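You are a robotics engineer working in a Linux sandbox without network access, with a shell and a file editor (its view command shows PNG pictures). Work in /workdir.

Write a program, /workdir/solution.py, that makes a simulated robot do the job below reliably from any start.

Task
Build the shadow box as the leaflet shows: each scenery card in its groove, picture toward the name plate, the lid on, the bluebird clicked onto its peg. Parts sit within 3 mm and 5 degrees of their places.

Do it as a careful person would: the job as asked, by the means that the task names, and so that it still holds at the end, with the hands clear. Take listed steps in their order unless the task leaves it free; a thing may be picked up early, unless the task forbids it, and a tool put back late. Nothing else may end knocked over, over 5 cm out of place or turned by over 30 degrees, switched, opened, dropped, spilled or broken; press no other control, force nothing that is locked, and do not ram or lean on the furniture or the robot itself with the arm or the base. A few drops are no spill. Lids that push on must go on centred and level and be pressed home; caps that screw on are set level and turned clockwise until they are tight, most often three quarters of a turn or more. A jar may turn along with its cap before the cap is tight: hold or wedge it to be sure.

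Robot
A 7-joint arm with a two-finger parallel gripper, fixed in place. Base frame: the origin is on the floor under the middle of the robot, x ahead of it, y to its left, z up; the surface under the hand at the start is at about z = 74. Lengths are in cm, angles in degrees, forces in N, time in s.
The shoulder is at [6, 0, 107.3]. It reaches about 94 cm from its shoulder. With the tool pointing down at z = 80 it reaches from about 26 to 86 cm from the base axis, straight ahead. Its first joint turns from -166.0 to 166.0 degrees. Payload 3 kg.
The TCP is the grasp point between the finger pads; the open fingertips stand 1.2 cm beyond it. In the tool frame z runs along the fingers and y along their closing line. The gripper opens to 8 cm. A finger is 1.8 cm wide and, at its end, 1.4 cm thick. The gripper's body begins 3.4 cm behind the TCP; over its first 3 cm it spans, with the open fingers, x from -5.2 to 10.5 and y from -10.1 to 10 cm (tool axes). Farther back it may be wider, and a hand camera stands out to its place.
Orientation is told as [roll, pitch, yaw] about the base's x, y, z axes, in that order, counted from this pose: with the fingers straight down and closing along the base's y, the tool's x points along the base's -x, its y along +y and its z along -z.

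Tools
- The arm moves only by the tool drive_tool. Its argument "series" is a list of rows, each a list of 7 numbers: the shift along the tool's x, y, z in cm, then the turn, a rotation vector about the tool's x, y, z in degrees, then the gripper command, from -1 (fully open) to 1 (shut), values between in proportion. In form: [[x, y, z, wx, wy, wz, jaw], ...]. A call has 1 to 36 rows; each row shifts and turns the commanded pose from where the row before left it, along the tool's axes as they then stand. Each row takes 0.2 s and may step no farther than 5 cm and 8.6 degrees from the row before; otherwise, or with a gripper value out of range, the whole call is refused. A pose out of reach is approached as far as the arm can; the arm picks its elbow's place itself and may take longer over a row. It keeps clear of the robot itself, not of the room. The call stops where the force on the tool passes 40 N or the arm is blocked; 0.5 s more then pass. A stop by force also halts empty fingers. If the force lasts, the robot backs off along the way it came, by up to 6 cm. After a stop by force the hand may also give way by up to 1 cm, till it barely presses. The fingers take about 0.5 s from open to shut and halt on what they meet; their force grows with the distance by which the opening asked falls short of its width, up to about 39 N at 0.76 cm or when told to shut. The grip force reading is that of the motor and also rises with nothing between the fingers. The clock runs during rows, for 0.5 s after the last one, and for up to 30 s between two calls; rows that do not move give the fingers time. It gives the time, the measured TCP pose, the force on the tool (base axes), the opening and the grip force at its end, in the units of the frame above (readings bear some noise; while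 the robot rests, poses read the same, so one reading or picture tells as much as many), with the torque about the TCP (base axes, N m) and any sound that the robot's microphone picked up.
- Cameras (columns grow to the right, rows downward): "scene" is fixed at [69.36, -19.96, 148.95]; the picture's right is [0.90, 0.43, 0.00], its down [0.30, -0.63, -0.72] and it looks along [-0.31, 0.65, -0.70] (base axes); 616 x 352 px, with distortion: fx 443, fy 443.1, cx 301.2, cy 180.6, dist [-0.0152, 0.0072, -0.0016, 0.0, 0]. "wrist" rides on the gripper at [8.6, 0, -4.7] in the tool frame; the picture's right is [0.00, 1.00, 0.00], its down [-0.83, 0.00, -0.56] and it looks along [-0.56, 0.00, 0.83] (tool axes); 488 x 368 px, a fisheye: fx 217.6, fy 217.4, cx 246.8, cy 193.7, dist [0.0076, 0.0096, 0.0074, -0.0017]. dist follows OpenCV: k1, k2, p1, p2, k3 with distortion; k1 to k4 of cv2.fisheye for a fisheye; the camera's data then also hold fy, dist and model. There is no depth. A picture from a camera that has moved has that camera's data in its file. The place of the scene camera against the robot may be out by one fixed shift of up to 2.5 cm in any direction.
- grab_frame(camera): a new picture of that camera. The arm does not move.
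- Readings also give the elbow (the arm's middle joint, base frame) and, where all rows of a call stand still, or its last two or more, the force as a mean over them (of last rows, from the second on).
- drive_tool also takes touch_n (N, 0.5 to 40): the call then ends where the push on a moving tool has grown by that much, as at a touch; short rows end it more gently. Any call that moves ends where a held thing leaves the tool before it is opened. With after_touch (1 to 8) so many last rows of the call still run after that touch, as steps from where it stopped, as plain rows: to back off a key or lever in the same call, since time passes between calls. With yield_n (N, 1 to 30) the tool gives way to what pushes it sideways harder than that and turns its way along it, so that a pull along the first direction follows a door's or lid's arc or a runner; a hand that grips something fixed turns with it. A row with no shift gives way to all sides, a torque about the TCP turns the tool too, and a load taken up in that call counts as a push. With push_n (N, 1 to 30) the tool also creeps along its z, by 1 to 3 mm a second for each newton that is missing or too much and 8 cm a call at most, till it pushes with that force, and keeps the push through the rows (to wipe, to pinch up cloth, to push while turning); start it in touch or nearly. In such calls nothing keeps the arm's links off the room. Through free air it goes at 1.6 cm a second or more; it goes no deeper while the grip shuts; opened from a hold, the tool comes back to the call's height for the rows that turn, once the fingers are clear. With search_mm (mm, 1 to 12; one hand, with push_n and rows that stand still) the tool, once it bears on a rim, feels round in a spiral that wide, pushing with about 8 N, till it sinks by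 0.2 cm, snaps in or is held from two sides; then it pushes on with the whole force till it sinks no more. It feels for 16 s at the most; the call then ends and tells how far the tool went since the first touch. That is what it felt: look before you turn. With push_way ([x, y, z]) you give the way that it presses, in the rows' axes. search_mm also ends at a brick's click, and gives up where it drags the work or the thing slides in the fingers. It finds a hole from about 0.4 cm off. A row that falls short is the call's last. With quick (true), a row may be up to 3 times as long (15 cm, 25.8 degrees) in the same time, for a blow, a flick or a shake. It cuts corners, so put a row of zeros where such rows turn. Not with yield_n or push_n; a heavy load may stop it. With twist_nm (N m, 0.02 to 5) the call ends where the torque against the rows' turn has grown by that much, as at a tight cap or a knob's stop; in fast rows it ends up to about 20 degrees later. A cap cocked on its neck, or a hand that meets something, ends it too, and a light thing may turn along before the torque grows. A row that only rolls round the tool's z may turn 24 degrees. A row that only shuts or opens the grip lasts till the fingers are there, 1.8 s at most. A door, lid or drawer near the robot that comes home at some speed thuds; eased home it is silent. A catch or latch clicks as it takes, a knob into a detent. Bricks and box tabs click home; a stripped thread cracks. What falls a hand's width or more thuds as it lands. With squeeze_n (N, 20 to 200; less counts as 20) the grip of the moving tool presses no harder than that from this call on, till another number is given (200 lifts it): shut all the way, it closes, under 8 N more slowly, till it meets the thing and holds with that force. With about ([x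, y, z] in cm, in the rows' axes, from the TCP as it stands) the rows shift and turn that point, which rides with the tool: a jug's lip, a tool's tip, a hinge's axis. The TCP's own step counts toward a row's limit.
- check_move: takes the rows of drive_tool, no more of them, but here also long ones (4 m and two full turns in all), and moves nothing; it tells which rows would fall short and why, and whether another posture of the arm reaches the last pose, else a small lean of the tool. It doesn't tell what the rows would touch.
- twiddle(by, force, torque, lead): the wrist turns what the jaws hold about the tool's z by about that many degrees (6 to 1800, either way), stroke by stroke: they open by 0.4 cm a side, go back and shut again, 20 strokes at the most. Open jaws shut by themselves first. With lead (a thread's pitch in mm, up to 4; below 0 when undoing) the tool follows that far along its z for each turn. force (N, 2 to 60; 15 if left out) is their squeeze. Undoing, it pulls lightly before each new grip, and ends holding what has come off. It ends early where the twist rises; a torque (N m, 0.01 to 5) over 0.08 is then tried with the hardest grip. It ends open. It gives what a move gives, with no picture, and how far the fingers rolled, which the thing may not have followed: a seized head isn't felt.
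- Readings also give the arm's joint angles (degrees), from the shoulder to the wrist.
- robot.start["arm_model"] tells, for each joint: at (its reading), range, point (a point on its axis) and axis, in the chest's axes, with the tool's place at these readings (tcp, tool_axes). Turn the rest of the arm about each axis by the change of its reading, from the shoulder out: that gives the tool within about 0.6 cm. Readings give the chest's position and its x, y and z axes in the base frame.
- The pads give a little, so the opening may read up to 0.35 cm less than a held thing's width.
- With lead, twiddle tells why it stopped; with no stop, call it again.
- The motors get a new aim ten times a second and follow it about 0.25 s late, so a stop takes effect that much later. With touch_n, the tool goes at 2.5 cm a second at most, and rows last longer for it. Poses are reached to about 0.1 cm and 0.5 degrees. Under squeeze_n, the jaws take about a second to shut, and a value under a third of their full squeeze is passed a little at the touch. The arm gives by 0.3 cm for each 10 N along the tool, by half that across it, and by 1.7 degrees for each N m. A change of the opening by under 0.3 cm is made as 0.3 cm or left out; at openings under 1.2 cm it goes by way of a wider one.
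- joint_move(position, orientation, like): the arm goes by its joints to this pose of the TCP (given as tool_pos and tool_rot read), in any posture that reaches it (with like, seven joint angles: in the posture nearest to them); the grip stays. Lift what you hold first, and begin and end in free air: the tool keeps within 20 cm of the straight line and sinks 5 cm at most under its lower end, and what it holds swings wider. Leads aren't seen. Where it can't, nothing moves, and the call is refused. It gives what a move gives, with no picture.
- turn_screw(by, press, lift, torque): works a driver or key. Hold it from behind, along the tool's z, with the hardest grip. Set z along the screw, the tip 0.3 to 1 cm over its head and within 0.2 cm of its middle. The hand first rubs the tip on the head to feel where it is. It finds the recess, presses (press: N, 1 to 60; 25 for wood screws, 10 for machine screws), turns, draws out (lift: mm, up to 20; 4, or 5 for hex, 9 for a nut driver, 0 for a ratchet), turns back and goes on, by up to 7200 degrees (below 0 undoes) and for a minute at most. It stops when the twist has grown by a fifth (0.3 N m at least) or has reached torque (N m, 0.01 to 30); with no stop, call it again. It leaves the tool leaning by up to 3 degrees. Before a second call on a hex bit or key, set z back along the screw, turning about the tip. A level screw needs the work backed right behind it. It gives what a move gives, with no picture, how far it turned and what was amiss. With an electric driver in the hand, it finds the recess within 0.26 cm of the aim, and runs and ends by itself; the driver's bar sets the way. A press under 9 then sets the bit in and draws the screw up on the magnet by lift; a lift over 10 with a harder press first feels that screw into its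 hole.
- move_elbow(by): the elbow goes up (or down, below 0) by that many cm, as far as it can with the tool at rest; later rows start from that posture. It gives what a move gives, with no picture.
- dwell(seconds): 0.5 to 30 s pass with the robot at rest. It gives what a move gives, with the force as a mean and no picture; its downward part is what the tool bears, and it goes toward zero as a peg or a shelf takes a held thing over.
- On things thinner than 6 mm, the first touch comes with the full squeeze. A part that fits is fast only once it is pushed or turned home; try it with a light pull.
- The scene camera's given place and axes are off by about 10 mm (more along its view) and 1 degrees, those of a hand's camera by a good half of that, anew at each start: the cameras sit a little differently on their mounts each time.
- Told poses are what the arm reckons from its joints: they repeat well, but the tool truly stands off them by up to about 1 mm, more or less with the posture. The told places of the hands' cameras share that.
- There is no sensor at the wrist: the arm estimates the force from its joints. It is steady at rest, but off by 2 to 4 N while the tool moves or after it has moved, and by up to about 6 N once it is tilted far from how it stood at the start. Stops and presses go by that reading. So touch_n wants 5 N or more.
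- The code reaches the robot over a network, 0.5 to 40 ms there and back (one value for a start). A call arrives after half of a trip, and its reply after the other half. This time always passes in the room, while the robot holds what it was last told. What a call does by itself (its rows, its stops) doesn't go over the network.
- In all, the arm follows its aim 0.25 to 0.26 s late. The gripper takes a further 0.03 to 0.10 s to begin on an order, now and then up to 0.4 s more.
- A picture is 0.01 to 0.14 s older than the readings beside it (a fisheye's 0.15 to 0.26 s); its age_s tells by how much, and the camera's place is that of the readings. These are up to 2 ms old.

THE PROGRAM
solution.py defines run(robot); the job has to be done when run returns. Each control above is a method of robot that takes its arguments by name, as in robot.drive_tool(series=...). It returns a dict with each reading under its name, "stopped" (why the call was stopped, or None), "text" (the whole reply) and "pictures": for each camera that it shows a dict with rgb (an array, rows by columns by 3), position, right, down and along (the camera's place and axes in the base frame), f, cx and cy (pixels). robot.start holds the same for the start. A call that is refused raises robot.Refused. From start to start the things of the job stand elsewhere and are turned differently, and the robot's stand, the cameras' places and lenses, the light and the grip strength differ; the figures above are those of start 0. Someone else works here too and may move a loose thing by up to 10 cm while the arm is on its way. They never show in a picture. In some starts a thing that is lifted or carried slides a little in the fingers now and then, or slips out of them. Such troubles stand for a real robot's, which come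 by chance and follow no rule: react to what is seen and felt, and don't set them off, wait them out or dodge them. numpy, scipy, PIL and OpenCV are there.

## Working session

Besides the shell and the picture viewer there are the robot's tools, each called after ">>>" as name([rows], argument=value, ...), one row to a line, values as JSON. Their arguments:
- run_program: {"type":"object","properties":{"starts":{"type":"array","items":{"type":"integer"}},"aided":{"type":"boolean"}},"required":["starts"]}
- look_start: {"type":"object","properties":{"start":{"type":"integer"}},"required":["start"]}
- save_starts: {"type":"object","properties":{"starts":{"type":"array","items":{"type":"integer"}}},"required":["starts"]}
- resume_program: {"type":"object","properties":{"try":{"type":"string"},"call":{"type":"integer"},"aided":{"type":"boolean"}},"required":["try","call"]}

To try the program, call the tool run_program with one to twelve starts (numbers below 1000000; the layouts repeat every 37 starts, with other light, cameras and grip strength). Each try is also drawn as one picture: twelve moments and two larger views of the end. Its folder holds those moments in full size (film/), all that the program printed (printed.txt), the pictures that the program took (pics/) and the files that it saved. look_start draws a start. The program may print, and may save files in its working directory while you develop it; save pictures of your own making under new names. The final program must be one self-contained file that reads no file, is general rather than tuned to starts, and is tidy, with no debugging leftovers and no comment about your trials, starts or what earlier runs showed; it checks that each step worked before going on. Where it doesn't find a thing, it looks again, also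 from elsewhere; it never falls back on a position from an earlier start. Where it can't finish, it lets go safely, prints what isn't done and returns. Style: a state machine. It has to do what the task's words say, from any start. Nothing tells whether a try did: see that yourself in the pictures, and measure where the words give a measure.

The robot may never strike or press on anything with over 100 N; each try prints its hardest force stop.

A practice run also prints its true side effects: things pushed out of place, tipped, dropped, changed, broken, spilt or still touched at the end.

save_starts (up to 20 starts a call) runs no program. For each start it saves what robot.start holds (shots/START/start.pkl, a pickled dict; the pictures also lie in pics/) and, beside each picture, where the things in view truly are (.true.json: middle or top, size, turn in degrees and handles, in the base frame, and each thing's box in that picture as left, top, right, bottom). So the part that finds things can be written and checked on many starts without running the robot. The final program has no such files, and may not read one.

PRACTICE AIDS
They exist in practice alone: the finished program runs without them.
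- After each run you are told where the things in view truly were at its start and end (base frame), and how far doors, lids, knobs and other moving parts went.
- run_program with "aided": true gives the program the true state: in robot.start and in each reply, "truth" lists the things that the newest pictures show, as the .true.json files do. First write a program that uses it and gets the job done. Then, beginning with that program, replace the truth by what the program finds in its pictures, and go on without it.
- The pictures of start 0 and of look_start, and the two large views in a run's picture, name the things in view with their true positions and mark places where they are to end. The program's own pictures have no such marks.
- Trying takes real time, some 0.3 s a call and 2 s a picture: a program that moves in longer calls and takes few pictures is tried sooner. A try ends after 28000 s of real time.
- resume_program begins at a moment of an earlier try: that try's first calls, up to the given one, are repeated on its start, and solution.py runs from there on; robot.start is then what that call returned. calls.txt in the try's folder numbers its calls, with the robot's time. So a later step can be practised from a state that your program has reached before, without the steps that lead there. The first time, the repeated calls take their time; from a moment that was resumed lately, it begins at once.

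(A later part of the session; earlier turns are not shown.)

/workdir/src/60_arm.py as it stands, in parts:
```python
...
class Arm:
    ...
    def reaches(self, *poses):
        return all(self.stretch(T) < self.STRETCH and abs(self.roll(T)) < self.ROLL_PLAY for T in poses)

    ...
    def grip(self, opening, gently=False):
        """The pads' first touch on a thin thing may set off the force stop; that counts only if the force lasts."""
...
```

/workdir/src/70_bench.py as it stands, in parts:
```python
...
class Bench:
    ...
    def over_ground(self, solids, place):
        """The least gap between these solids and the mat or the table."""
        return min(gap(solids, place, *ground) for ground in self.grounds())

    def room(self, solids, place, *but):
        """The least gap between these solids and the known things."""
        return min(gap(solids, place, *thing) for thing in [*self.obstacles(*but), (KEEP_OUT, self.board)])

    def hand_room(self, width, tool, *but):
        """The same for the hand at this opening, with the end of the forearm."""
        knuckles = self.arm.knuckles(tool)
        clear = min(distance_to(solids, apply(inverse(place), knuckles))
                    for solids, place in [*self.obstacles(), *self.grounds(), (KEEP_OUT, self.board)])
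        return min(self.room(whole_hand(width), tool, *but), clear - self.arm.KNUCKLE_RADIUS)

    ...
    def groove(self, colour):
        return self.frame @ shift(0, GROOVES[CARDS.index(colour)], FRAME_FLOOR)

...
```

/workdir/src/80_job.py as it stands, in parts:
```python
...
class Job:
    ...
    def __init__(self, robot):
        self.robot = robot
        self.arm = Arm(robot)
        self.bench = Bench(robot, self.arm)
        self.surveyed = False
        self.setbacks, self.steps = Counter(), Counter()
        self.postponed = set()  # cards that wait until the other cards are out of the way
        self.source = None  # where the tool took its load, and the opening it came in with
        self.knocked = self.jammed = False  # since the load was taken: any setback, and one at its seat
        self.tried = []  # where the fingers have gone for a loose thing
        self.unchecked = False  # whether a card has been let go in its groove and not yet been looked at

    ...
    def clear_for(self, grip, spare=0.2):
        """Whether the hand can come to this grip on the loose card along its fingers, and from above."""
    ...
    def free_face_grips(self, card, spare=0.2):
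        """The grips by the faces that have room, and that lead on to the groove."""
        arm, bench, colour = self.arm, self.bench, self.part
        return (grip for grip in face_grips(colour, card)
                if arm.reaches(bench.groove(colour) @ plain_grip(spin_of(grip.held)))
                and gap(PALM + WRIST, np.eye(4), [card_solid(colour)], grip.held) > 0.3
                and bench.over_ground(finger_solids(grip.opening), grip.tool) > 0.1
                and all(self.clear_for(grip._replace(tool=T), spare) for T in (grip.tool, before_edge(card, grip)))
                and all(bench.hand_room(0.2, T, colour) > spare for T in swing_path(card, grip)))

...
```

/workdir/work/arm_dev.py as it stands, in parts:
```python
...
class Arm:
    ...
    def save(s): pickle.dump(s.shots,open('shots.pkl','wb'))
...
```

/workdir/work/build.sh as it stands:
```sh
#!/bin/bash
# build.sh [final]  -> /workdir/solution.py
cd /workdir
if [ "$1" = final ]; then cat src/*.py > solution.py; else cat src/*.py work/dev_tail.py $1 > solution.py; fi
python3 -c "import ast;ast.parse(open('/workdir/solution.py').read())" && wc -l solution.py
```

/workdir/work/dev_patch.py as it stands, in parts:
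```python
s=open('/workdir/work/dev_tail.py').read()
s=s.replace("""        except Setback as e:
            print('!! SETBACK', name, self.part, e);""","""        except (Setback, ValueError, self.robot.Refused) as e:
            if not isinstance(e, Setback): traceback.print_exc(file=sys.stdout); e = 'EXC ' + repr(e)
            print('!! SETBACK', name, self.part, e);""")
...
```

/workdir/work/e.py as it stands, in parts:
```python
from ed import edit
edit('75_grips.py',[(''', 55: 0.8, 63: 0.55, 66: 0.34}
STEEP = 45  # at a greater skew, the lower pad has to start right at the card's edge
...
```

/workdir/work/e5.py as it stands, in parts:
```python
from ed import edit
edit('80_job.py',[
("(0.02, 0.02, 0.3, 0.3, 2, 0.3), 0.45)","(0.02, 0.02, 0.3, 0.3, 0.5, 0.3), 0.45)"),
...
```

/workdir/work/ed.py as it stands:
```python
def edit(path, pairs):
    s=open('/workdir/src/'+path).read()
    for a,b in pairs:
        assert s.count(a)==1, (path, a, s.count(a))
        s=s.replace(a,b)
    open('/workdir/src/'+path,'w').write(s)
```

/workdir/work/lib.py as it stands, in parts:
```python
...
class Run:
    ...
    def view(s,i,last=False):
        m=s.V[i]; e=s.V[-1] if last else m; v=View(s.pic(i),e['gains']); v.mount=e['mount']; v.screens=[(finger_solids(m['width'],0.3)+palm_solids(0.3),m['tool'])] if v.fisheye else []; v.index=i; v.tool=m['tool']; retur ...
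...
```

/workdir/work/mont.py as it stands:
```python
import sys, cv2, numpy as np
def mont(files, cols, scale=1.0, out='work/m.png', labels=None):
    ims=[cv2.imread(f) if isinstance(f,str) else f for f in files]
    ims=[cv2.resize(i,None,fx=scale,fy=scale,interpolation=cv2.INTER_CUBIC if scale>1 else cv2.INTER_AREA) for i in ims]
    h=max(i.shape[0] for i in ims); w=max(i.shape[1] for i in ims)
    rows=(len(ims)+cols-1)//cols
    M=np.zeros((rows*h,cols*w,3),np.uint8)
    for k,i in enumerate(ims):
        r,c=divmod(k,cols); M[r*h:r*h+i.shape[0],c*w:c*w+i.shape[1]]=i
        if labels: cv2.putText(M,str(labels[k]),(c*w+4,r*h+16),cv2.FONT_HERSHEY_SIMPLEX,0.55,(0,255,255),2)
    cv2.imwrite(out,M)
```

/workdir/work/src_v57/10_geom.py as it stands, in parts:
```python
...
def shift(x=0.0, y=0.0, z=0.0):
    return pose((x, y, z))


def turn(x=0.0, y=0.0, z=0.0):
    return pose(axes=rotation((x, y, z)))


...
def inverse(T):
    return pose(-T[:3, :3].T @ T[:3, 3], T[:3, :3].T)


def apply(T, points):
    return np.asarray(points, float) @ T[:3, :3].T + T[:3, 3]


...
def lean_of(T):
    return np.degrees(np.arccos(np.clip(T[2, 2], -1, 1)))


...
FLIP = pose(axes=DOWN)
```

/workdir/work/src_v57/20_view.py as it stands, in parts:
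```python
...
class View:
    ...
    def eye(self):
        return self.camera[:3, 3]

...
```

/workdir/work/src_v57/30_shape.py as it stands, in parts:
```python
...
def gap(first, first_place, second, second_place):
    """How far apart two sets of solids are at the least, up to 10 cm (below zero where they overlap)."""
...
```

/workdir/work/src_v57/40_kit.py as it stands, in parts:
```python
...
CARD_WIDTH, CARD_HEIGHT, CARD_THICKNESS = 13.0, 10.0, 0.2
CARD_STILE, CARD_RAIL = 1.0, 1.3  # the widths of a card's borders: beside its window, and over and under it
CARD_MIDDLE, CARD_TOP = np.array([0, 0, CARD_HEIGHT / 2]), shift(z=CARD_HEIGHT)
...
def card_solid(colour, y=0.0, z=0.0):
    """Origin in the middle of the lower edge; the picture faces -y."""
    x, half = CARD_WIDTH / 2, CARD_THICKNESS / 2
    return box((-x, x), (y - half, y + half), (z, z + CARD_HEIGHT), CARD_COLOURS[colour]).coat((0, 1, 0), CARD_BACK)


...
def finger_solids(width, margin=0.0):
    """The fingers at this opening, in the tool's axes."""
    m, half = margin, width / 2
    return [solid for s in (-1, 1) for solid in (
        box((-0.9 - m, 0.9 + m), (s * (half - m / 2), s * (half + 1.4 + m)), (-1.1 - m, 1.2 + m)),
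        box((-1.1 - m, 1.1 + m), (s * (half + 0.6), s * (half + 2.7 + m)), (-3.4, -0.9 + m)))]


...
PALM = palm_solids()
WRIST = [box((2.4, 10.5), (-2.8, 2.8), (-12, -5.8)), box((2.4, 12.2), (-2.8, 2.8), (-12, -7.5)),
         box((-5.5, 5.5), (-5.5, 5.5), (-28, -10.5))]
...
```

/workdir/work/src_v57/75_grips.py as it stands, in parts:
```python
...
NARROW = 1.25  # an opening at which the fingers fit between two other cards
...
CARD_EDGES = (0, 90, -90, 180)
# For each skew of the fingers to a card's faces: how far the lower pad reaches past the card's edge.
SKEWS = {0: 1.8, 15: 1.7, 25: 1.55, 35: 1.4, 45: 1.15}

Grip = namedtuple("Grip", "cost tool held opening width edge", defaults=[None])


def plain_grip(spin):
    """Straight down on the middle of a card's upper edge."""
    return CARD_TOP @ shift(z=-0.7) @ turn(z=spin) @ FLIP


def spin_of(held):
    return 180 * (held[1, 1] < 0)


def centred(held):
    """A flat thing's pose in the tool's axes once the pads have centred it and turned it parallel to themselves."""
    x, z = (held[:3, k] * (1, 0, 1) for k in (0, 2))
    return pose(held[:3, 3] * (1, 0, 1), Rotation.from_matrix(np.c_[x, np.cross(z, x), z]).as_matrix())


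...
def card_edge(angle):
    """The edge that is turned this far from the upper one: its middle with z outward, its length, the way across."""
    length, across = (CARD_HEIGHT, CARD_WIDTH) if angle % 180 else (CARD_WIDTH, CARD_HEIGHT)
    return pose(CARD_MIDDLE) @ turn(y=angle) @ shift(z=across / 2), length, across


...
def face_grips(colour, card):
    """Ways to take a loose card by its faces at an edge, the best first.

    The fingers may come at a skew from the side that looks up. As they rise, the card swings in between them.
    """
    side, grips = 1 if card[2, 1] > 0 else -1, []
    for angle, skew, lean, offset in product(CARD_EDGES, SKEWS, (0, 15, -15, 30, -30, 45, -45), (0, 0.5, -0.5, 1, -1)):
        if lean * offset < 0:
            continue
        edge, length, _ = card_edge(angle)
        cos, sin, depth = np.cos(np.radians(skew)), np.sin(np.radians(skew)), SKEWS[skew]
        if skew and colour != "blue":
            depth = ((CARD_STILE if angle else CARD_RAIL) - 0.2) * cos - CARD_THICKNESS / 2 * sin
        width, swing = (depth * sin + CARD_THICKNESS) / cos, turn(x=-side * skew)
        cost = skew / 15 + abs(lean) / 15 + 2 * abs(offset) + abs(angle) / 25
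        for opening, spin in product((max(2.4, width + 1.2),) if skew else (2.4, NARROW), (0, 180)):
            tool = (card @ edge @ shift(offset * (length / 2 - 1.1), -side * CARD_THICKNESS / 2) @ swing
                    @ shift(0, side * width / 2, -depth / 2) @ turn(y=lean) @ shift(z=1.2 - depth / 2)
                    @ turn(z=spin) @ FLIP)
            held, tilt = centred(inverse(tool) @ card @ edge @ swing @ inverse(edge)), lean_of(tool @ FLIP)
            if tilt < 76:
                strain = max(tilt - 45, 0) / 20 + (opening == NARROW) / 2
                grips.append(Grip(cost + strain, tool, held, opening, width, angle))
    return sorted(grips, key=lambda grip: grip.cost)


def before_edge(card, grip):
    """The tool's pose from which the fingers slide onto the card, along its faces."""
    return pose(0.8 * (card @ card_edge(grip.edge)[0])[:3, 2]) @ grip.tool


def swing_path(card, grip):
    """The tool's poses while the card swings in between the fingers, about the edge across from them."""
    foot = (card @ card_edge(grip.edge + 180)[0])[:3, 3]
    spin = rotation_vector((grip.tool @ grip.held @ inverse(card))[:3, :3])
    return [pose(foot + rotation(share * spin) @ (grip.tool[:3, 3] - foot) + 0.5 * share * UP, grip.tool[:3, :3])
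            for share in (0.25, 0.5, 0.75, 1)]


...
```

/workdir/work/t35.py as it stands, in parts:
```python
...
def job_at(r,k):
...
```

```bash
cd /workdir; grep -n -B3 -A3 "passed its limit" runs/065_start3012/trace.txt | cut -c1-210; echo; grep -n "^==\|SETBACK" runs/065_start3022/trace.txt | head -24 | cut -c1-100 | tr '\n' ';'; echo; grep -n -B7 "SETBACK pick_card" runs/065_start3022/trace.txt | cut -c1-260; echo; grep "fit FRAME.*track_frame" runs/065_start3015/trace.txt | cut -c1-170
```

```text
235-#161 266s take<pick_card 6r  p[29.44, 54.18, 87.16] r[0.0, 0.2, 132.6] F[1.3, 0.3, -1.2] w2.43 q7 -68.5  
236-#162 267s feel<take<pick_card 6r {'touch_n': 8.0} p[29.55, 54.21, 84.21] r[0.0, 0.2, 132.6] F[2.1, 0.4, 0.8] w2.43 q7 -68.8  
237-#163 270s grip<take<pick_card 7r {'squeeze_n': 20} p[29.55, 54.21, 84.2] r[0.0, 0.2, 132.6] F[1.8, 0.5, 0.7] w0.64 q7 -68.8  
238:#164 270s grip<shut_on<take 7r {'squeeze_n': 20} p[29.54, 54.18, 84.22] r[0.2, 0.2, 132.6] F[2.8, 0.0, 0.7] w0.19 q7 -68.8 stopped in row 1: the force on the tool passed its limit at 40 N (the readings are 
239-#165 272s grip<shut_on<take 7r {'squeeze_n': 20} p[29.53, 54.18, 84.22] r[0.2, 0.2, 132.7] F[2.9, 0.0, 0.6] w0.19 q7 -68.8  
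240-#166 274s grip<shut_on<take 5r {'squeeze_n': 200} p[29.53, 54.18, 84.22] r[0.2, 0.2, 132.7] F[2.9, 0.0, 0.6] w0.19 q7 -68.8  
241-#167 276s pick_card 7r  p[29.53, 54.19, 86.41] r[0.2, 0.2, 132.7] F[1.8, -0.2, -1.1] w0.19 q7 -68.4  

1:== [0] survey blue @0;39:== [1] pick_card blue @22;54:== [2] slot_card blue @33;56:!! SETBACK slot_card blue stopped in row 10: the held thing left the tool; the commanded pose is ;58:== [3] recover blue @34;77:== [4] find_card blue @44;184:== [5] lift_card blue @56;185:== [6] slide_card blue @56;186:== [7] postpone_card blue @56;187:== [8] pick_card purple @56;197:!! SETBACK pick_card purple a pose is out of reach;199:== [9] recover purple @62;219:== [10] find_card blue @73;316:== [11] lift_card blue @85;317:== [12] slide_card blue @85;318:== [13] postpone_card blue @85;319:== [14] pick_card purple @85;334:== [15] slot_card purple @96;347:== [16] check_card purple @105;350:== [17] pick_card teal @107;365:== [18] slot_card teal @118;378:== [19] check_card teal @127;381:== [20] pick_card green @129;396:== [21] slot_card green @140;
190-#60 119s pick_card 4r  p[22.73, 44.32, 91.22] r[-0.1, -0.3, 138.1] F[-1.0, 0.0, 0.3] w8.0 q7 -34.5  
191-  fit purple v[20, 21] pick_card at [24.26 46.18 75.02] yaw -41.63 lean 4.71 moved [-0.15 -0.12  0.12 -0.71 -0.01  0.27] score 0.38 n 448
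192-  fit purple v[20, 21] pick_card at [24.44 46.18 74.95] yaw -42.07 lean 0.07 moved [-0.02  0.01  0.06  2.07 -0.01 -0.17] score 0.91 n 436
193-  fit purple v[20, 21] pick_card at [24.44 46.18 74.95] yaw -42.07 lean 0.10 moved [-0.02  0.01  0.06  0.1  -0.01 -0.17] score 0.91 n 436
194-  fit purple v[20, 21] pick_card at [24.49 46.22 74.94] yaw -42.10 lean 1.60 moved [ 0.    0.08  0.04 -0.4  -0.01 -0.2 ] score 0.61 n 430
195-  fit purple v[20, 21] pick_card at [24.6  46.09 74.89] yaw -43.33 lean 3.87 moved [ 0.16  0.05 -0.   -0.13  0.01 -1.43] score 0.41 n 424
196-#62 120s take<pick_card 6r  p[23.25, 44.93, 90.03] r[0.1, -0.3, 137.9] F[-0.9, -1.3, 1.5] w2.42 q7 -21.7  
197:!! SETBACK pick_card purple a pose is out of reach

  fit FRAME v[13] fit_frame<track_frame<slot_card at [36.33 39.81 75.06] yaw 133.93 lean 0.01 moved [-0.    0.   -0.01  0.01  0.    0.  ] score 0.83 n 1552
  fit FRAME v[14] fit_frame<track_frame<slot_card at [36.35 39.81 75.08] yaw 133.95 lean 0.02 moved [-0.    0.   -0.    0.01  0.    0.01] score 0.90 n 1232
  fit FRAME v[18] fit_frame<track_frame<slot_card at [36.31 39.71 74.98] yaw 134.27 lean 0.02 moved [-0.    0.   -0.01  0.01  0.01  0.01] score 0.80 n 1508
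  fit FRAME v[19] fit_frame<track_frame<slot_card at [36.29 39.69 75.06] yaw 134.34 lean 0.02 moved [0.   0.   0.01 0.01 0.01 0.01] score 0.89 n 1245
  fit FRAME v[23] fit_frame<track_frame<slot_card at [36.32 39.62 75.03] yaw 134.70 lean 0.01 moved [-0.    0.   -0.    0.01  0.01  0.  ] score 0.82 n 1467
  fit FRAME v[24] fit_frame<track_frame<slot_card at [36.33 39.58 75.07] yaw 134.67 lean 0.01 moved [ 0.    0.    0.    0.01 -0.   -0.01] score 0.81 n 1205
  fit FRAME v[28] fit_frame<track_frame<slot_card at [36.31 39.54 75.05] yaw 134.90 lean 0.02 moved [-0.    0.   -0.    0.01  0.    0.01] score 0.77 n 1332
  fit FRAME v[29] fit_frame<track_frame<slot_card at [36.33 39.52 75.05] yaw 134.87 lean 0.02 moved [-0.    0.   -0.01  0.01 -0.    0.01] score 0.85 n 1071
  fit FRAME v[33] fit_frame<track_frame<slot_card at [36.34 39.41 75.05] yaw 134.93 lean 0.02 moved [-0.    0.   -0.    0.01  0.    0.01] score 0.77 n 1316
  fit FRAME v[34] fit_frame<track_frame<slot_card at [36.33 39.38 75.09] yaw 134.94 lean 0.02 moved [0.   0.01 0.01 0.02 0.   0.  ] score 0.84 n 1013
  fit FRAME v[38] fit_frame<track_frame<slot_card at [36.34 39.3  75.04] yaw 134.98 lean 0.02 moved [-0.    0.   -0.    0.01  0.    0.01] score 0.79 n 1138
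  fit FRAME v[39] fit_frame<track_frame<slot_card at [36.37 39.29 75.08] yaw 135.10 lean 0.01 moved [0.   0.   0.01 0.01 0.   0.02] score 0.82 n 1006
  fit FRAME v[43] fit_frame<track_frame<slot_card at [36.33 39.25 75.07] yaw 135.13 lean 0.02 moved [-0.    0.   -0.    0.01  0.    0.  ] score 0.77 n 1046
  fit FRAME v[44] fit_frame<track_frame<slot_card at [36.33 39.23 75.04] yaw 135.17 lean 0.01 moved [-0.    0.   -0.01  0.01  0.01  0.03] score 0.81 n 911
  fit FRAME v[49] fit_frame<track_frame<seat_lid at [36.21 39.23 75.02] yaw 135.08 lean 0.00 moved [ 0.  0. -0.  0.  0. -0.] score 0.88 n 619
```

```bash
cd /workdir && grep -n "^==\|SETBACK" runs/065_start3022/trace.txt | sed -n '25,60p' | cut -d: -f2- | cut -c1-60 | tr '\n' ';'; echo; sed -n 187,198p runs/065_start3022/trace.txt | cut -c1-250 | grep -v fit; python3 - <<'E'
import sys; sys.path.insert(0,'work')
from lib import *
r=Run('065_start3022')
print([ (i,v['where']) for i,v in enumerate(r.V)][12:22])
for c in r.C[58:63]:
    print(c[0], c[2].get('joint angles'), [l for l in c[2]['text'].split('\n') if 'reach' in l])
from PIL import Image
W=Image.new('RGB',(488*3,368))
for k,i in enumerate((16,17,18)):
    W.paste(Image.fromarray(np.uint8(np.clip(r.view(i).rgb,0,255))),(488*k,0))
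W.save('work/v.png')
E
```

```text
== [22] check_card green @149;== [23] pick_card brown @151;== [24] slot_card brown @162;== [25] check_card brown @171;== [26] find_card blue @173;== [27] lift_card blue @185;== [28] slide_card blue @185;== [29] postpone_card blue @185;== [30] pick_card yellow @185;== [31] slot_card yellow @196;== [32] check_card yellow @206;== [33] find_card blue @208;== [34] lift_card blue @220;== [35] slot_card blue @230;== [36] regrip_card blue @230;== [37] slot_card blue @238;== [38] check_card blue @247;== [39] pick_card red @249;== [40] slot_card red @260;== [41] check_card red @269;== [42] pick_lid lid @271;== [43] seat_lid lid @281;== [44] find_bird bird @292;== [45] pinch_bird bird @297;== [46] set_down_bird bird @306;== [47] find_bird bird @312;== [48] pinch_bird bird @317;== [49] set_down_bird bird @327;== [50] find_bird bird @333;== [51] pick_bird bird @338;== [52] peg_bird bird @346;== [53] press_bird bird @352;== [54] check_bird bird @355;
== [8] pick_card purple @56
#57 check_move manages<can_go<choose_stand_grip every row is in reach
#58 118s pick_card 16r  p[20.12, 41.29, 92.15] r[-0.1, 0.4, 138.2] F[-0.3, -0.7, 0.3] w8.0 q7 -37.2  
#60 119s pick_card 4r  p[22.73, 44.32, 91.22] r[-0.1, -0.3, 138.1] F[-1.0, 0.0, 0.3] w8.0 q7 -34.5  
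#62 120s take<pick_card 6r  p[23.25, 44.93, 90.03] r[0.1, -0.3, 137.9] F[-0.9, -1.3, 1.5] w2.42 q7 -21.7  
!! SETBACK pick_card purple a pose is out of reach
purple: a pose is out of reach
[(12, 'pick_card'), (13, 'overview<recover'), (14, 'overview<recover'), (15, 'overview<recover'), (16, 'look_from_any<views_of<close_sighting'), (17, 'look_from_any<views_of<close_sighting'), (18, 'look_from_any<views_of<close_sighting'), (19, 'look_from_any<view_of_face<close_sighting'), (20, 'pick_card'), (21, 'pick_card')]
grab_frame None []
drive_tool [163.1, -35.6, -95.2, 138.7, -49.3, 49.5, -34.5] []
grab_frame None []
drive_tool [163.8, -69.5, -90.5, 134.5, -75.2, 75.2, -21.7] ['out of reach, approached as far as the arm can: row 2 (row 2: joint 1 at its end (1 is at the shoulder); short by 0.9 cm and 0.0 degrees)']
drive_tool [162.9, -68.5, -87.9, 134.2, -72.7, 76.5, -22.4] []
```

View /workdir/work/v.png

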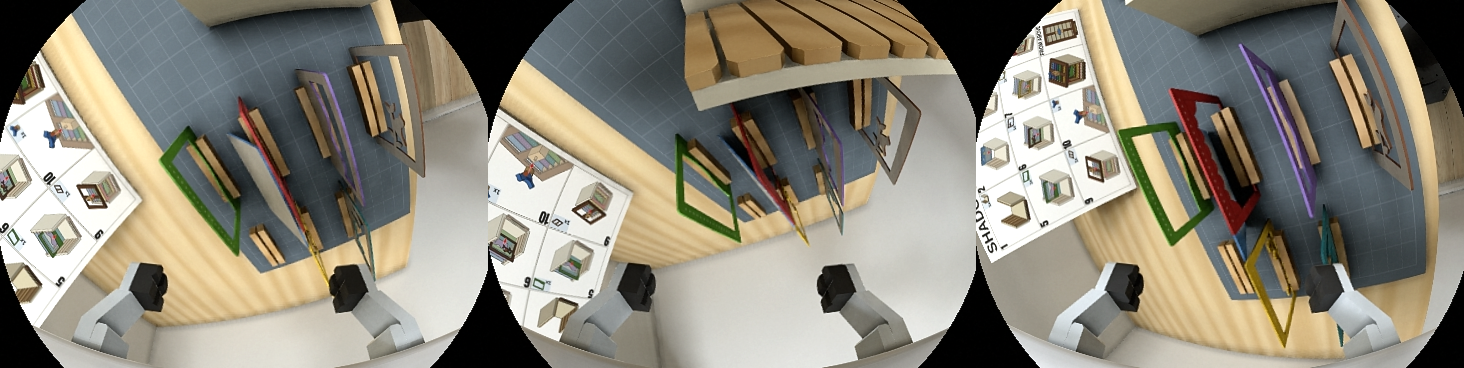

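```bash
cd /workdir && cat work/t35.py | head -40; cat work/t91.py; grep -n "def finger_solids" -A16 src/40_kit.py; grep -l "postpone_card" runs/*/trace.txt | tr '\n' ' '
```

```text
from t34 import *
def job_at(r,k):
    name,n,blob=r.L['states'][k]; snap=pickle.loads(blob)
    job=Job.__new__(Job); arm=Arm.__new__(Arm); bench=Bench.__new__(Bench)
    vars(job).update({'tried':[],'jammed':False,**snap['job']},arm=arm,bench=bench); vars(arm).update(snap['arm'],reading=[c[2] for c in r.C[:n] if 'joint angles' in c[2]][-1]); vars(bench).update(snap['bench'],arm=arm)
    L=snap['load']; bench.load=[] if not L else [card_solid(L)] if L in CARDS else LID.solids if L=='lid' else BIRD.solids
    if getattr(bench,'table',None) is None:
        V=[r.view(i,True) for i in range(3)]; b=bench.board; bench.board=r.V[11]['board']; bench.find_table(V); bench.board=b
    arm.manages=lambda poses: True
    return job
if __name__=='__main__':
    for name in ('024_start6','024_start12','024_start13','024_start0'):
        r=Run(name); a=[]
        for n,k,out,w in r.C:
            if n=='drive_tool':
                J,A=joints(r,out['joint angles']); T=tool_of(out); x,y,_=apply(inverse(T),J[0]+20*UP); c=apply(inverse(T),J[5]+4*A[5]); a.append(wrap(np.degrees(np.arctan2(c[1],c[0])-np.arctan2(y,x))))
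        print(name,np.percentile(a,[0,5,50,95,100]))
        k=[s[0] for s in r.L['states']].index('pinch_bird'); job=job_at(r,k); arm,bench=job.arm,job.bench
        print(' bird',apply(inverse(bench.board),bench.bird[:3,3]),yaw_of(bench.bird),lean_of(bench.bird))
        for g in bird_pinches(bench.bird,bench.board):
            if standing(g.held) is not None:
                print('  ',round(g.cost,1),round(lean_of(g.tool@FLIP)),'room',np.round([bench.room(whole_hand(g.opening),shift(z=z)@g.tool,'bird') for z in (0,5,10)],1),'roll',round(arm.roll(g.tool)),'stretch',round(arm.stretch(g.tool)))
        n=r.L['states'][k][1]
        for c in r.C[n:n+4]:
            if c[0]=='check_move': print('  ',c[2]['text'][:250])
from t35 import *
import collections
r=Run(sys.argv[1]); job=job_at(r,int(sys.argv[2])); arm,bench,c=job.arm,job.bench,job.part; card=bench.fallen[c]
print(c,'in board',apply(inverse(bench.board)@card,CARD_MIDDLE),lean_of(card),'frame',(inverse(bench.board)@bench.frame)[:3,3])
names=[n for n in [*bench.cards(),'stands','frame','lid','bird']]
def who(solids,T,*but):
    d={n:gap(solids,T,*t) for n,t in zip([n for n in names if n not in but],bench.obstacles(*but))}; n=min(d,key=d.get); return n,d[n]
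cnt=collections.Counter(); near=[]
for g in face_grips(c,card):
    why=[]
    if not arm.reaches(bench.groove(c)@plain_grip(spin_of(g.held))): why.append(('groove',-9))
    if gap(PALM+WRIST,np.eye(4),[card_solid(c)],g.held)<=0.3: why.append(('self',-9))
    if bench.over_ground(finger_solids(g.opening),g.tool)<=0.1: why.append(('ground',-9))
    if not why:
        for T in (g.tool,before_edge(card,g)):
            if not arm.reaches(T,T@shift(z=-4),shift(z=12)@T): why.append(('reach',-9))
            for z in (0,2):
                n,d=who(whole_hand(g.opening),T@shift(z=-z),c)
                if d<=0.2: why.append(('hand '+n,d))
            for z in (0,4):
                n,d=who(whole_hand(g.opening),shift(z=z)@T@shift(z=-4))
                if d<=0.3: why.append(('back '+n,d))
        for T in swing_path(card,g):
            n,d=who(whole_hand(0.2),T,c)
            if d<=0.2: why.append(('swing '+n,d))
    w=min(why,key=lambda x:x[1]) if why else ('ok',1); cnt[w[0]]+=1
    near.append((round(w[1],2),w[0],inverse(g.held)[:3,3].round(1).tolist(),round(lean_of(g.tool@FLIP)),round(g.cost,1)))
print(cnt); [print(x) for x in sorted(near,reverse=True)[:6]]
145:def finger_solids(width, margin=0.0):
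146-    """The fingers at this opening, in the tool's axes."""
147-    m, half = margin, width / 2
148-    return [solid for s in (-1, 1) for solid in (
149-        box((-0.9 - m, 0.9 + m), (s * (half - m / 2), s * (half + 1.4 + m)), (-1.1 - m, 1.2 + m)),
150-        box((-1.1 - m, 1.1 + m), (s * (half + 0.6), s * (half + 2.7 + m)), (-3.4, -0.9 + m)))]
151-
152-
153-def palm_solids(m=0.0):
154-    return [box((-2.4 - m, 2.4 + m), (-10.2 - m, 10.2 + m), (-12, -3.4 + m)),
155-            box((-5.2 - m, -2.4), (-2.6 - m, 2.6 + m), (-12, -4.45 + m))]
156-
157-
158-def whole_hand(width):
159-    return finger_solids(width) + PALM + WRIST
160-
161-
runs/036_start5/trace.txt runs/037_start31/trace.txt runs/040_start31/trace.txt runs/045_start0/trace.txt runs/045_start1/trace.txt runs/045_start16/trace.txt runs/045_start17/trace.txt runs/045_start2/trace.txt runs/045_start3/trace.txt runs/045_start5/trace.txt runs/045_start7/trace.txt runs/045_start8/trace.txt runs/045_start9/trace.txt runs/046_start1/trace.txt runs/046_start16/trace.txt runs/046_start2/trace.txt runs/046_start5/trace.txt runs/046_start7/trace.txt runs/046_start8/trace.txt runs/046_start9/trace.txt runs/047_start0/trace.txt runs/047_start1/trace.txt runs/047_start5/trace.txt runs/052_start2064/trace.txt runs/055_start18/trace.txt runs/055_start21/trace.txt runs/055_start8/trace.txt runs/056_start8/trace.txt runs/065_start3022/trace.txt 
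```

```bash
cd /workdir/work && head -12 t34.py; head -20 lib.py; cat > t92.py <<'E'
from t35 import *
import glob, os, time
def face_grips2(colour, card, offsets, leans=(0, 15, -15, 30, -30, 45, -45), skews=SKEWS):
    side, grips = 1 if card[2, 1] > 0 else -1, []
    for angle, skew, lean, offset in product(CARD_EDGES, skews, leans, offsets):
        edge, length, _ = card_edge(angle)
        cos, sin, depth = np.cos(np.radians(skew)), np.sin(np.radians(skew)), SKEWS[skew]
        if skew and colour != "blue":
            depth = ((CARD_STILE if angle else CARD_RAIL) - 0.2) * cos - CARD_THICKNESS / 2 * sin
        width, swing = (depth * sin + CARD_THICKNESS) / cos, turn(x=-side * skew)
        cost = skew / 15 + abs(lean) / 15 + 2 * abs(offset) + abs(angle) / 25
        for opening, spin in product((max(2.4, width + 1.2),) if skew else (2.4, NARROW), (0, 180)):
            tool = (card @ edge @ shift(offset * (length / 2 - 1.1), -side * CARD_THICKNESS / 2) @ swing
                    @ shift(0, side * width / 2, -depth / 2) @ turn(y=lean) @ shift(z=1.2 - depth / 2)
                    @ turn(z=spin) @ FLIP)
            held, tilt = centred(inverse(tool) @ card @ edge @ swing @ inverse(edge)), lean_of(tool @ FLIP)
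            if tilt < 76:
                grips.append((Grip(cost, tool, held, opening, width, angle), (angle, skew, lean, round(offset,2), spin)))
    return sorted(grips, key=lambda g: g[0].cost)
def ok(job, card, grip, spare):
    arm, bench, colour = job.arm, job.bench, job.part
    return (bench.room(finger_solids(grip.opening), grip.tool, colour) > spare and arm.reaches(bench.groove(colour) @ plain_grip(spin_of(grip.held)))
                and gap(PALM + WRIST, np.eye(4), [card_solid(colour)], grip.held) > 0.3
                and bench.over_ground(finger_solids(grip.opening), grip.tool) > 0.1
                and all(job.clear_for(grip._replace(tool=T), spare) for T in (grip.tool, before_edge(card, grip)))
                and all(bench.hand_room(0.2, T, colour) > spare for T in swing_path(card, grip)))
def cases():
    for p in sorted(glob.glob('/workdir/runs/*/trace.txt')):
        name=p.split('/')[-2]
        if name<'045' or 'postpone_card' not in open(p).read(): continue
        try: r=Run(name)
        except Exception as e: continue
        S=[s[0] for s in r.L['states']]; k=S.index('postpone_card')
        while k and S[k]!='lift_card': k-=1
        if S[k]!='lift_card': continue
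        job=job_at(r,k); vars(job).setdefault('postponed',set()); yield name,k,job
if __name__=='__main__':
    for n,(name,k,job) in enumerate(cases()):
        if n%2!=int(sys.argv[1]): continue
        c=job.part; card=job.bench.fallen[c]; t=time.time()
        old=[next(job.free_face_grips(card,s),None) is not None for s in (0.2,-0.1)]
        G=face_grips2(c,card,np.arange(-1,1.01,0.1))
        out=[[w for g,w in G if ok(job,card,g,s)] for s in (0.2,-0.1)]
        print(name,k,c,'mid',apply(inverse(job.bench.board)@card,CARD_MIDDLE).round(1),'tilt',round(np.degrees(np.arcsin(abs(card[2,1])))),'old',old,'new',[(len(o),o[:1]) for o in out],'%.0fs'%(time.time()-t),flush=True)
E
(timeout 560 python3 t92.py 0 > o0.txt 2>&1 & timeout 560 python3 t92.py 1 > o1.txt 2>&1; wait); cat o0.txt o1.txt | sed 's/np.float64//g' | cut -c1-200
```

```text
from lib import *
def joints(r,q):
    M=r.L['start']['arm_model']; P=np.array(M['point'],float); A=np.array(M['axis'],float); T=np.eye(4); out=[]; ax=[]
    for k in range(7):
        out.append(apply(T,P[k])+r.L['start']['chest position']); ax.append(T[:3,:3]@A[k])
        T=T@pose(P[k])@pose(axes=rotation(A[k]*(q[k]-M['at'][k])))@pose(-P[k])
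    return np.array(out),np.array(ax)
if __name__=='__main__':
    r=Run('024_start6'); print(r.L['start']['arm_model'])
    lid=r.V[-1]['lid']; fr=r.V[-1]['frame']; pts=np.vstack([apply(lid,LID.spots),apply(fr,FRAME.spots)])
    class R: start=r.L['start']
    arm=Arm(R)
import os,sys,pickle,json,glob,time
sys.path.insert(0,'/workdir/work')
for _f in sorted(glob.glob('/workdir/src/*.py')): exec(compile(open(_f).read(),_f,'exec'))
from mont import mont
np.set_printoptions(suppress=True,linewidth=200,precision=2)
def draw(v,items,scale=2,crop=None,gamma=0.75):
    im=(255*np.clip(v.rgb[:,:,::-1]/255,0,1)**gamma).astype(np.uint8); im=cv2.resize(im,None,fx=scale,fy=scale,interpolation=cv2.INTER_CUBIC)
    for sh,T in items:
        P=apply(T,sh.spots[sh.visible(apply(inverse(T),v.eye))]); P=P[v.shows(P)]
        for u in v.pixels(P): cv2.circle(im,tuple(np.round(((u+0.5)*scale-0.5)*8).astype(int)),6,(0,0,255),-1,cv2.LINE_AA,3)
    if crop: im=im[crop[1]*scale:crop[3]*scale,crop[0]*scale:crop[2]*scale]
    return im
def start_truth(i):
    T={}
    for c in ('scene','wrist'):
        for t in json.load(open(f'/workdir/shots/{i%37}/pics/000_{c}.true.json'))['things']: T[t['name']]=t
    bl=T['blue scenery card']; T['B']=flat(*bl['centre'][:2],74.9,bl['yaw'])@shift(34.5,-10.5)
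    return T
class Run:
    def __init__(s,name):
045_start0 5 blue mid [-34.7   6.9   5. ] tilt 46 old [False, False] new [(0, []), (0, [])] 22s
045_start16 6 blue mid [-0.8 12.7  0.1] tilt 90 old [False, False] new [(0, []), (0, [])] 15s
045_start2 6 blue mid [-32.9   1.4   4.5] tilt 27 old [False, False] new [(0, []), (0, [])] 22s
045_start5 6 blue mid [-34.8   6.9   5. ] tilt 46 old [False, False] new [(0, []), (0, [])] 20s
045_start8 6 blue mid [-34.7   6.9   5. ] tilt 46 old [False, False] new [(0, []), (0, [])] 19s
046_start1 6 blue mid [-34.6   6.9   4.9] tilt 47 old [False, False] new [(0, []), (0, [])] 20s
046_start2 6 blue mid [-33.9  -1.9   4.9] tilt 12 old [False, False] new [(0, []), (0, [])] 17s
046_start7 5 blue mid [-24.9   6.9   5.2] tilt 45 old [False, False] new [(4, [(0, 35, 0, (-0.3), 0)]), (6, [(0, 35, 0, (-0.3), 0)])] 24s
046_start9 6 blue mid [-32.3 -13.1   0.1] tilt 90 old [False, False] new [(0, []), (0, [])] 16s
047_start1 15 teal mid [3.7 8.6 6.6] tilt 0 old [True, True] new [(34, [(0, 0, 0, (-0.0), 0)]), (34, [(0, 0, 0, (-0.0), 0)])] 11s
052_start2064 28 green mid [-8.7 21.2  3.9] tilt 22 old [False, False] new [(0, []), (0, [])] 8s
055_start21 16 green mid [-2.4  3.7  1.8] tilt 89 old [False, False] new [(0, []), (0, [])] 11s
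056_start8 1 purple mid [-14.2   1.7   4.6] tilt 24 old [False, False] new [(27, [(0, 15, 0, (0.7), 0)]), (42, [(0, 15, 0, (0.7), 0)])] 25s
045_start1 6 blue mid [-34.7   7.    5. ] tilt 46 old [False, False] new [(0, []), (0, [])] 20s
045_start17 5 blue mid [-27.9   6.2   4.1] tilt 36 old [False, False] new [(0, []), (5, [(0, 35, 0, (0.2), 0)])] 25s
045_start3 6 blue mid [-32.6 -13.    0.1] tilt 90 old [False, False] new [(0, []), (0, [])] 15s
045_start7 5 blue mid [-34.4   6.9   5. ] tilt 46 old [False, False] new [(0, []), (0, [])] 20s
045_start9 6 blue mid [-34.5   7.    5. ] tilt 46 old [False, False] new [(0, []), (0, [])] 18s
046_start16 6 blue mid [-19.5   3.1   5. ] tilt 3 old [False, False] new [(0, []), (0, [])] 31s
046_start5 6 blue mid [-20.    6.3   4.1] tilt 37 old [False, False] new [(0, []), (0, [])] 23s
046_start8 6 blue mid [-34.8   6.9   4.9] tilt 46 old [False, False] new [(0, []), (0, [])] 20s
047_start0 13 teal mid [-0.   3.8  6.6] tilt 0 old [True, True] new [(34, [(0, 0, 0, (-0.0), 0)]), (34, [(0, 0, 0, (-0.0), 0)])] 12s
047_start5 6 blue mid [-0.9  6.4  1. ] tilt 84 old [False, False] new [(0, []), (0, [])] 15s
055_start18 13 teal mid [-21.6  -2.9   1.7] tilt 89 old [False, False] new [(0, []), (0, [])] 12s
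055_start8 10 purple mid [-14.1   1.7   4.6] tilt 24 old [False, False] new [(27, [(0, 15, 0, (0.7), 0)]), (36, [(0, 15, 0, (0.7), 0)])] 24s
065_start3022 5 blue mid [-21.7   5.2   4.8] tilt 22 old [False, False] new [(8, [(0, 15, 0, (-0.9), 0)]), (15, [(0, 15, 0, (-0.9), 0)])] 27s
```

```bash
cd /workdir && python3 - <<'E'
import sys; sys.path.insert(0,'work')
from ed import edit
edit('75_grips.py',[('''SKEWS = {0: 1.8, 15: 1.7, 25: 1.55, 35: 1.4, 45: 1.15}
''','''SKEWS = {0: 1.8, 15: 1.7, 25: 1.55, 35: 1.4, 45: 1.15}
# Places along an edge, in tenths of the way from its middle to a corner, each with a lean of the hand.
EDGE_PLACES = (*product(range(-10, 11), [0]), *product((0, 5, 10), (15, 30, 45)), *product((0, -5, -10), (-15, -30, -45)))
'''),
('''    for angle, skew, lean, offset in product(CARD_EDGES, SKEWS, (0, 15, -15, 30, -30, 45, -45), (0, 0.5, -0.5, 1, -1)):
        if lean * offset < 0:
            continue
''','''    for angle, skew, (tenths, lean) in product(CARD_EDGES, SKEWS, EDGE_PLACES):
'''),
('''        cost = skew / 15 + abs(lean) / 15 + 2 * abs(offset) + abs(angle) / 25
''','''        cost = skew / 15 + abs(lean) / 15 + abs(tenths) / 5 + 4 * bool(tenths % 5) + abs(angle) / 25
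'''),
('''shift(offset * (length / 2 - 1.1), -side''','''shift(tenths / 10 * (length / 2 - 1.1), -side''')])
edit('75_grips.py',[('''EDGE_PLACES = (*product(range(-10, 11), [0]), *product((0, 5, 10), (15, 30, 45)), *product((0, -5, -10), (-15, -30, -45)))
''','''EDGE_PLACES = (*product(range(-10, 11), [0]), *product((0, 5, 10), (15, 30, 45)),
               *product((0, -5, -10), (-15, -30, -45)))
''')])
edit('80_job.py',[('''                if arm.reaches(bench.groove(colour) @ plain_grip(spin_of(grip.held)))
                and gap(PALM + WRIST, np.eye(4), [card_solid(colour)], grip.held) > 0.3
                and bench.over_ground(finger_solids(grip.opening), grip.tool) > 0.1
''','''                if arm.reaches(grip.tool, bench.groove(colour) @ plain_grip(spin_of(grip.held)))
                and bench.over_ground(finger_solids(grip.opening), grip.tool) > 0.1
                and bench.room(finger_solids(grip.opening), grip.tool, colour) > spare
                and gap(PALM + WRIST, np.eye(4), [card_solid(colour)], grip.held) > 0.3
''')])
E
awk 'length>120' src/*.py; cd work; cat > t93.py <<'E'
from t92 import *
for name,k,job in cases():
    if name not in ('065_start3022','046_start7','045_start17','045_start0','055_start8'): continue
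    c=job.part; card=job.bench.fallen[c]; t=time.time()
    G=[[ (round(g.cost,1), inverse(g.held)[:3,3].round(1).tolist(), round(min(job.bench.hand_room(g.opening,g.tool,c),9),2)) for g in islice(job.free_face_grips(card,s),5)] for s in (0.2,-0.1)]
    print(name,k,'%.0fs'%(time.time()-t)); print('  ',G[0]); print('  ',G[1])
E
python3 t93.py | sed 's/np.float64//g'; cd ..; python3 work/resume.py 065_start3022 5 lift_card /workdir/work/x_stop.py
```

```text
045_start0 5 4s
   []
   []
045_start17 5 6s
   []
   [((6.7), [1.1, 0.0, 9.7], (0.78)), ((6.7), [1.1, 0.0, 9.7], (0.78)), ((6.9), [1.6, 0.0, 9.7], (0.8)), ((6.9), [1.6, 0.0, 9.7], (0.8))]
046_start7 5 7s
   [((6.9), [-1.6, 0.0, 9.7], (0.49)), ((6.9), [-1.6, 0.0, 9.7], (0.49)), ((7.6), [-1.6, 0.0, 10.0], (0.65)), ((7.6), [-1.6, 0.0, 10.0], (0.65))]
   [((6.9), [-1.6, 0.0, 9.7], (0.49)), ((6.9), [-1.6, 0.0, 9.7], (0.49)), ((7.6), [-1.6, 0.0, 10.0], (0.65)), ((7.6), [-1.6, 0.0, 10.0], (0.65))]
055_start8 10 6s
   [(6.4, [3.8, 0.0, 10.1], (0.46)), (6.4, [3.8, 0.0, 10.1], (0.46)), (7.1, [3.8, 0.0, 10.2], (0.93)), (7.1, [3.8, 0.0, 10.2], (0.93)), (7.3, [4.3, 0.0, 10.2], (0.93))]
   [(6.4, [3.8, 0.0, 10.1], (0.46)), (6.4, [3.8, 0.0, 10.1], (0.46)), (6.6, [4.3, 0.0, 10.1], (0.03)), (6.6, [4.3, 0.0, 10.1], (0.03)), (6.8, [4.9, 0.0, 10.1], (0.03))]
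065_start3022 5 8s
   [(6.8, [-4.9, 0.0, 9.5], (0.74)), (6.8, [-4.9, 0.0, 9.5], (0.74)), (7.5, [-4.9, 0.0, 9.6], (0.8)), (7.5, [-4.9, 0.0, 9.6], (0.8)), ((8.1), [-4.9, 0.0, 9.7], (0.6))]
   [(6.8, [-4.9, 0.0, 9.5], (0.74)), (6.8, [-4.9, 0.0, 9.5], (0.74)), (7.5, [-4.9, 0.0, 9.6], (0.8)), (7.5, [-4.9, 0.0, 9.6], (0.8)), ((8.1), [-4.9, 0.0, 9.7], (0.6))]
2559 solution.py
try 065_start3022 call 56 lift_card
```

>>> resume_program(try="065_start3022", call=56, aided=true)

```text
start 3022: the program ran to its end; ended at 176 s after 33 calls; force stops 0; side effects: none; picture: runs/066_start3022/film.png
truly, at the start (base frame, cm): shadow box frame middle [35.9, 29.2, 80.7], turned -57.0 degrees; blue scenery card middle [21.9, 67.3, 79.9], turned -42.0 degrees; purple scenery card middle [24.4, 46.2, 79.9], turned -42.0 degrees; teal scenery card middle [12.5, 56.9, 79.9], turned -42.0 degrees; green scenery card middle [33.8, 56.6, 79.9], turned -42.0 degrees; brown scenery card middle [19.7, 40.9, 79.9], turned -42.0 degrees; yellow scenery card middle [17.2, 62.1, 79.9], turned -42.0 degrees; red scenery card middle [29.0, 51.3, 79.9], turned -42.0 degrees; shadow box lid middle [57.5, 23.9, 77.1], turned -42.0 degrees; wooden bluebird middle [52.8, 6.5, 75.9], turned -176.0 degrees; shadow box project board middle [40.6, 36.5, 75.2], turned -42.0 degrees
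truly, at the end (base frame, cm): shadow box frame middle [35.9, 29.2, 80.7], turned -58.0 degrees; blue scenery card middle [42.8, 33.4, 81.5], turned -57.0 degrees; purple scenery card middle [24.4, 46.2, 79.9], turned -42.0 degrees; teal scenery card middle [12.5, 56.9, 79.9], turned -42.0 degrees; green scenery card middle [33.8, 56.6, 79.9], turned -42.0 degrees; brown scenery card middle [19.7, 40.8, 79.9], turned -42.0 degrees; red scenery card middle [29.0, 51.2, 79.9], turned -42.0 degrees; shadow box lid middle [57.5, 23.9, 77.1], turned -42.0 degrees; wooden bluebird middle [52.8, 6.5, 75.9], turned -176.0 degrees; shadow box project board middle [40.6, 36.4, 75.2], turned -42.0 degrees; shadow box leaflet middle [65.3, 58.8, 87.3], turned -43.0 degrees
Not done: purple, teal, green, brown, yellow, red, lid, bird
SETBACKS [] heard []
cpu 5 s, calls 89, views 3
```

```bash
cd /workdir; cp -r src work/src_v66; work/build.sh
```

```text
2554 solution.py
```

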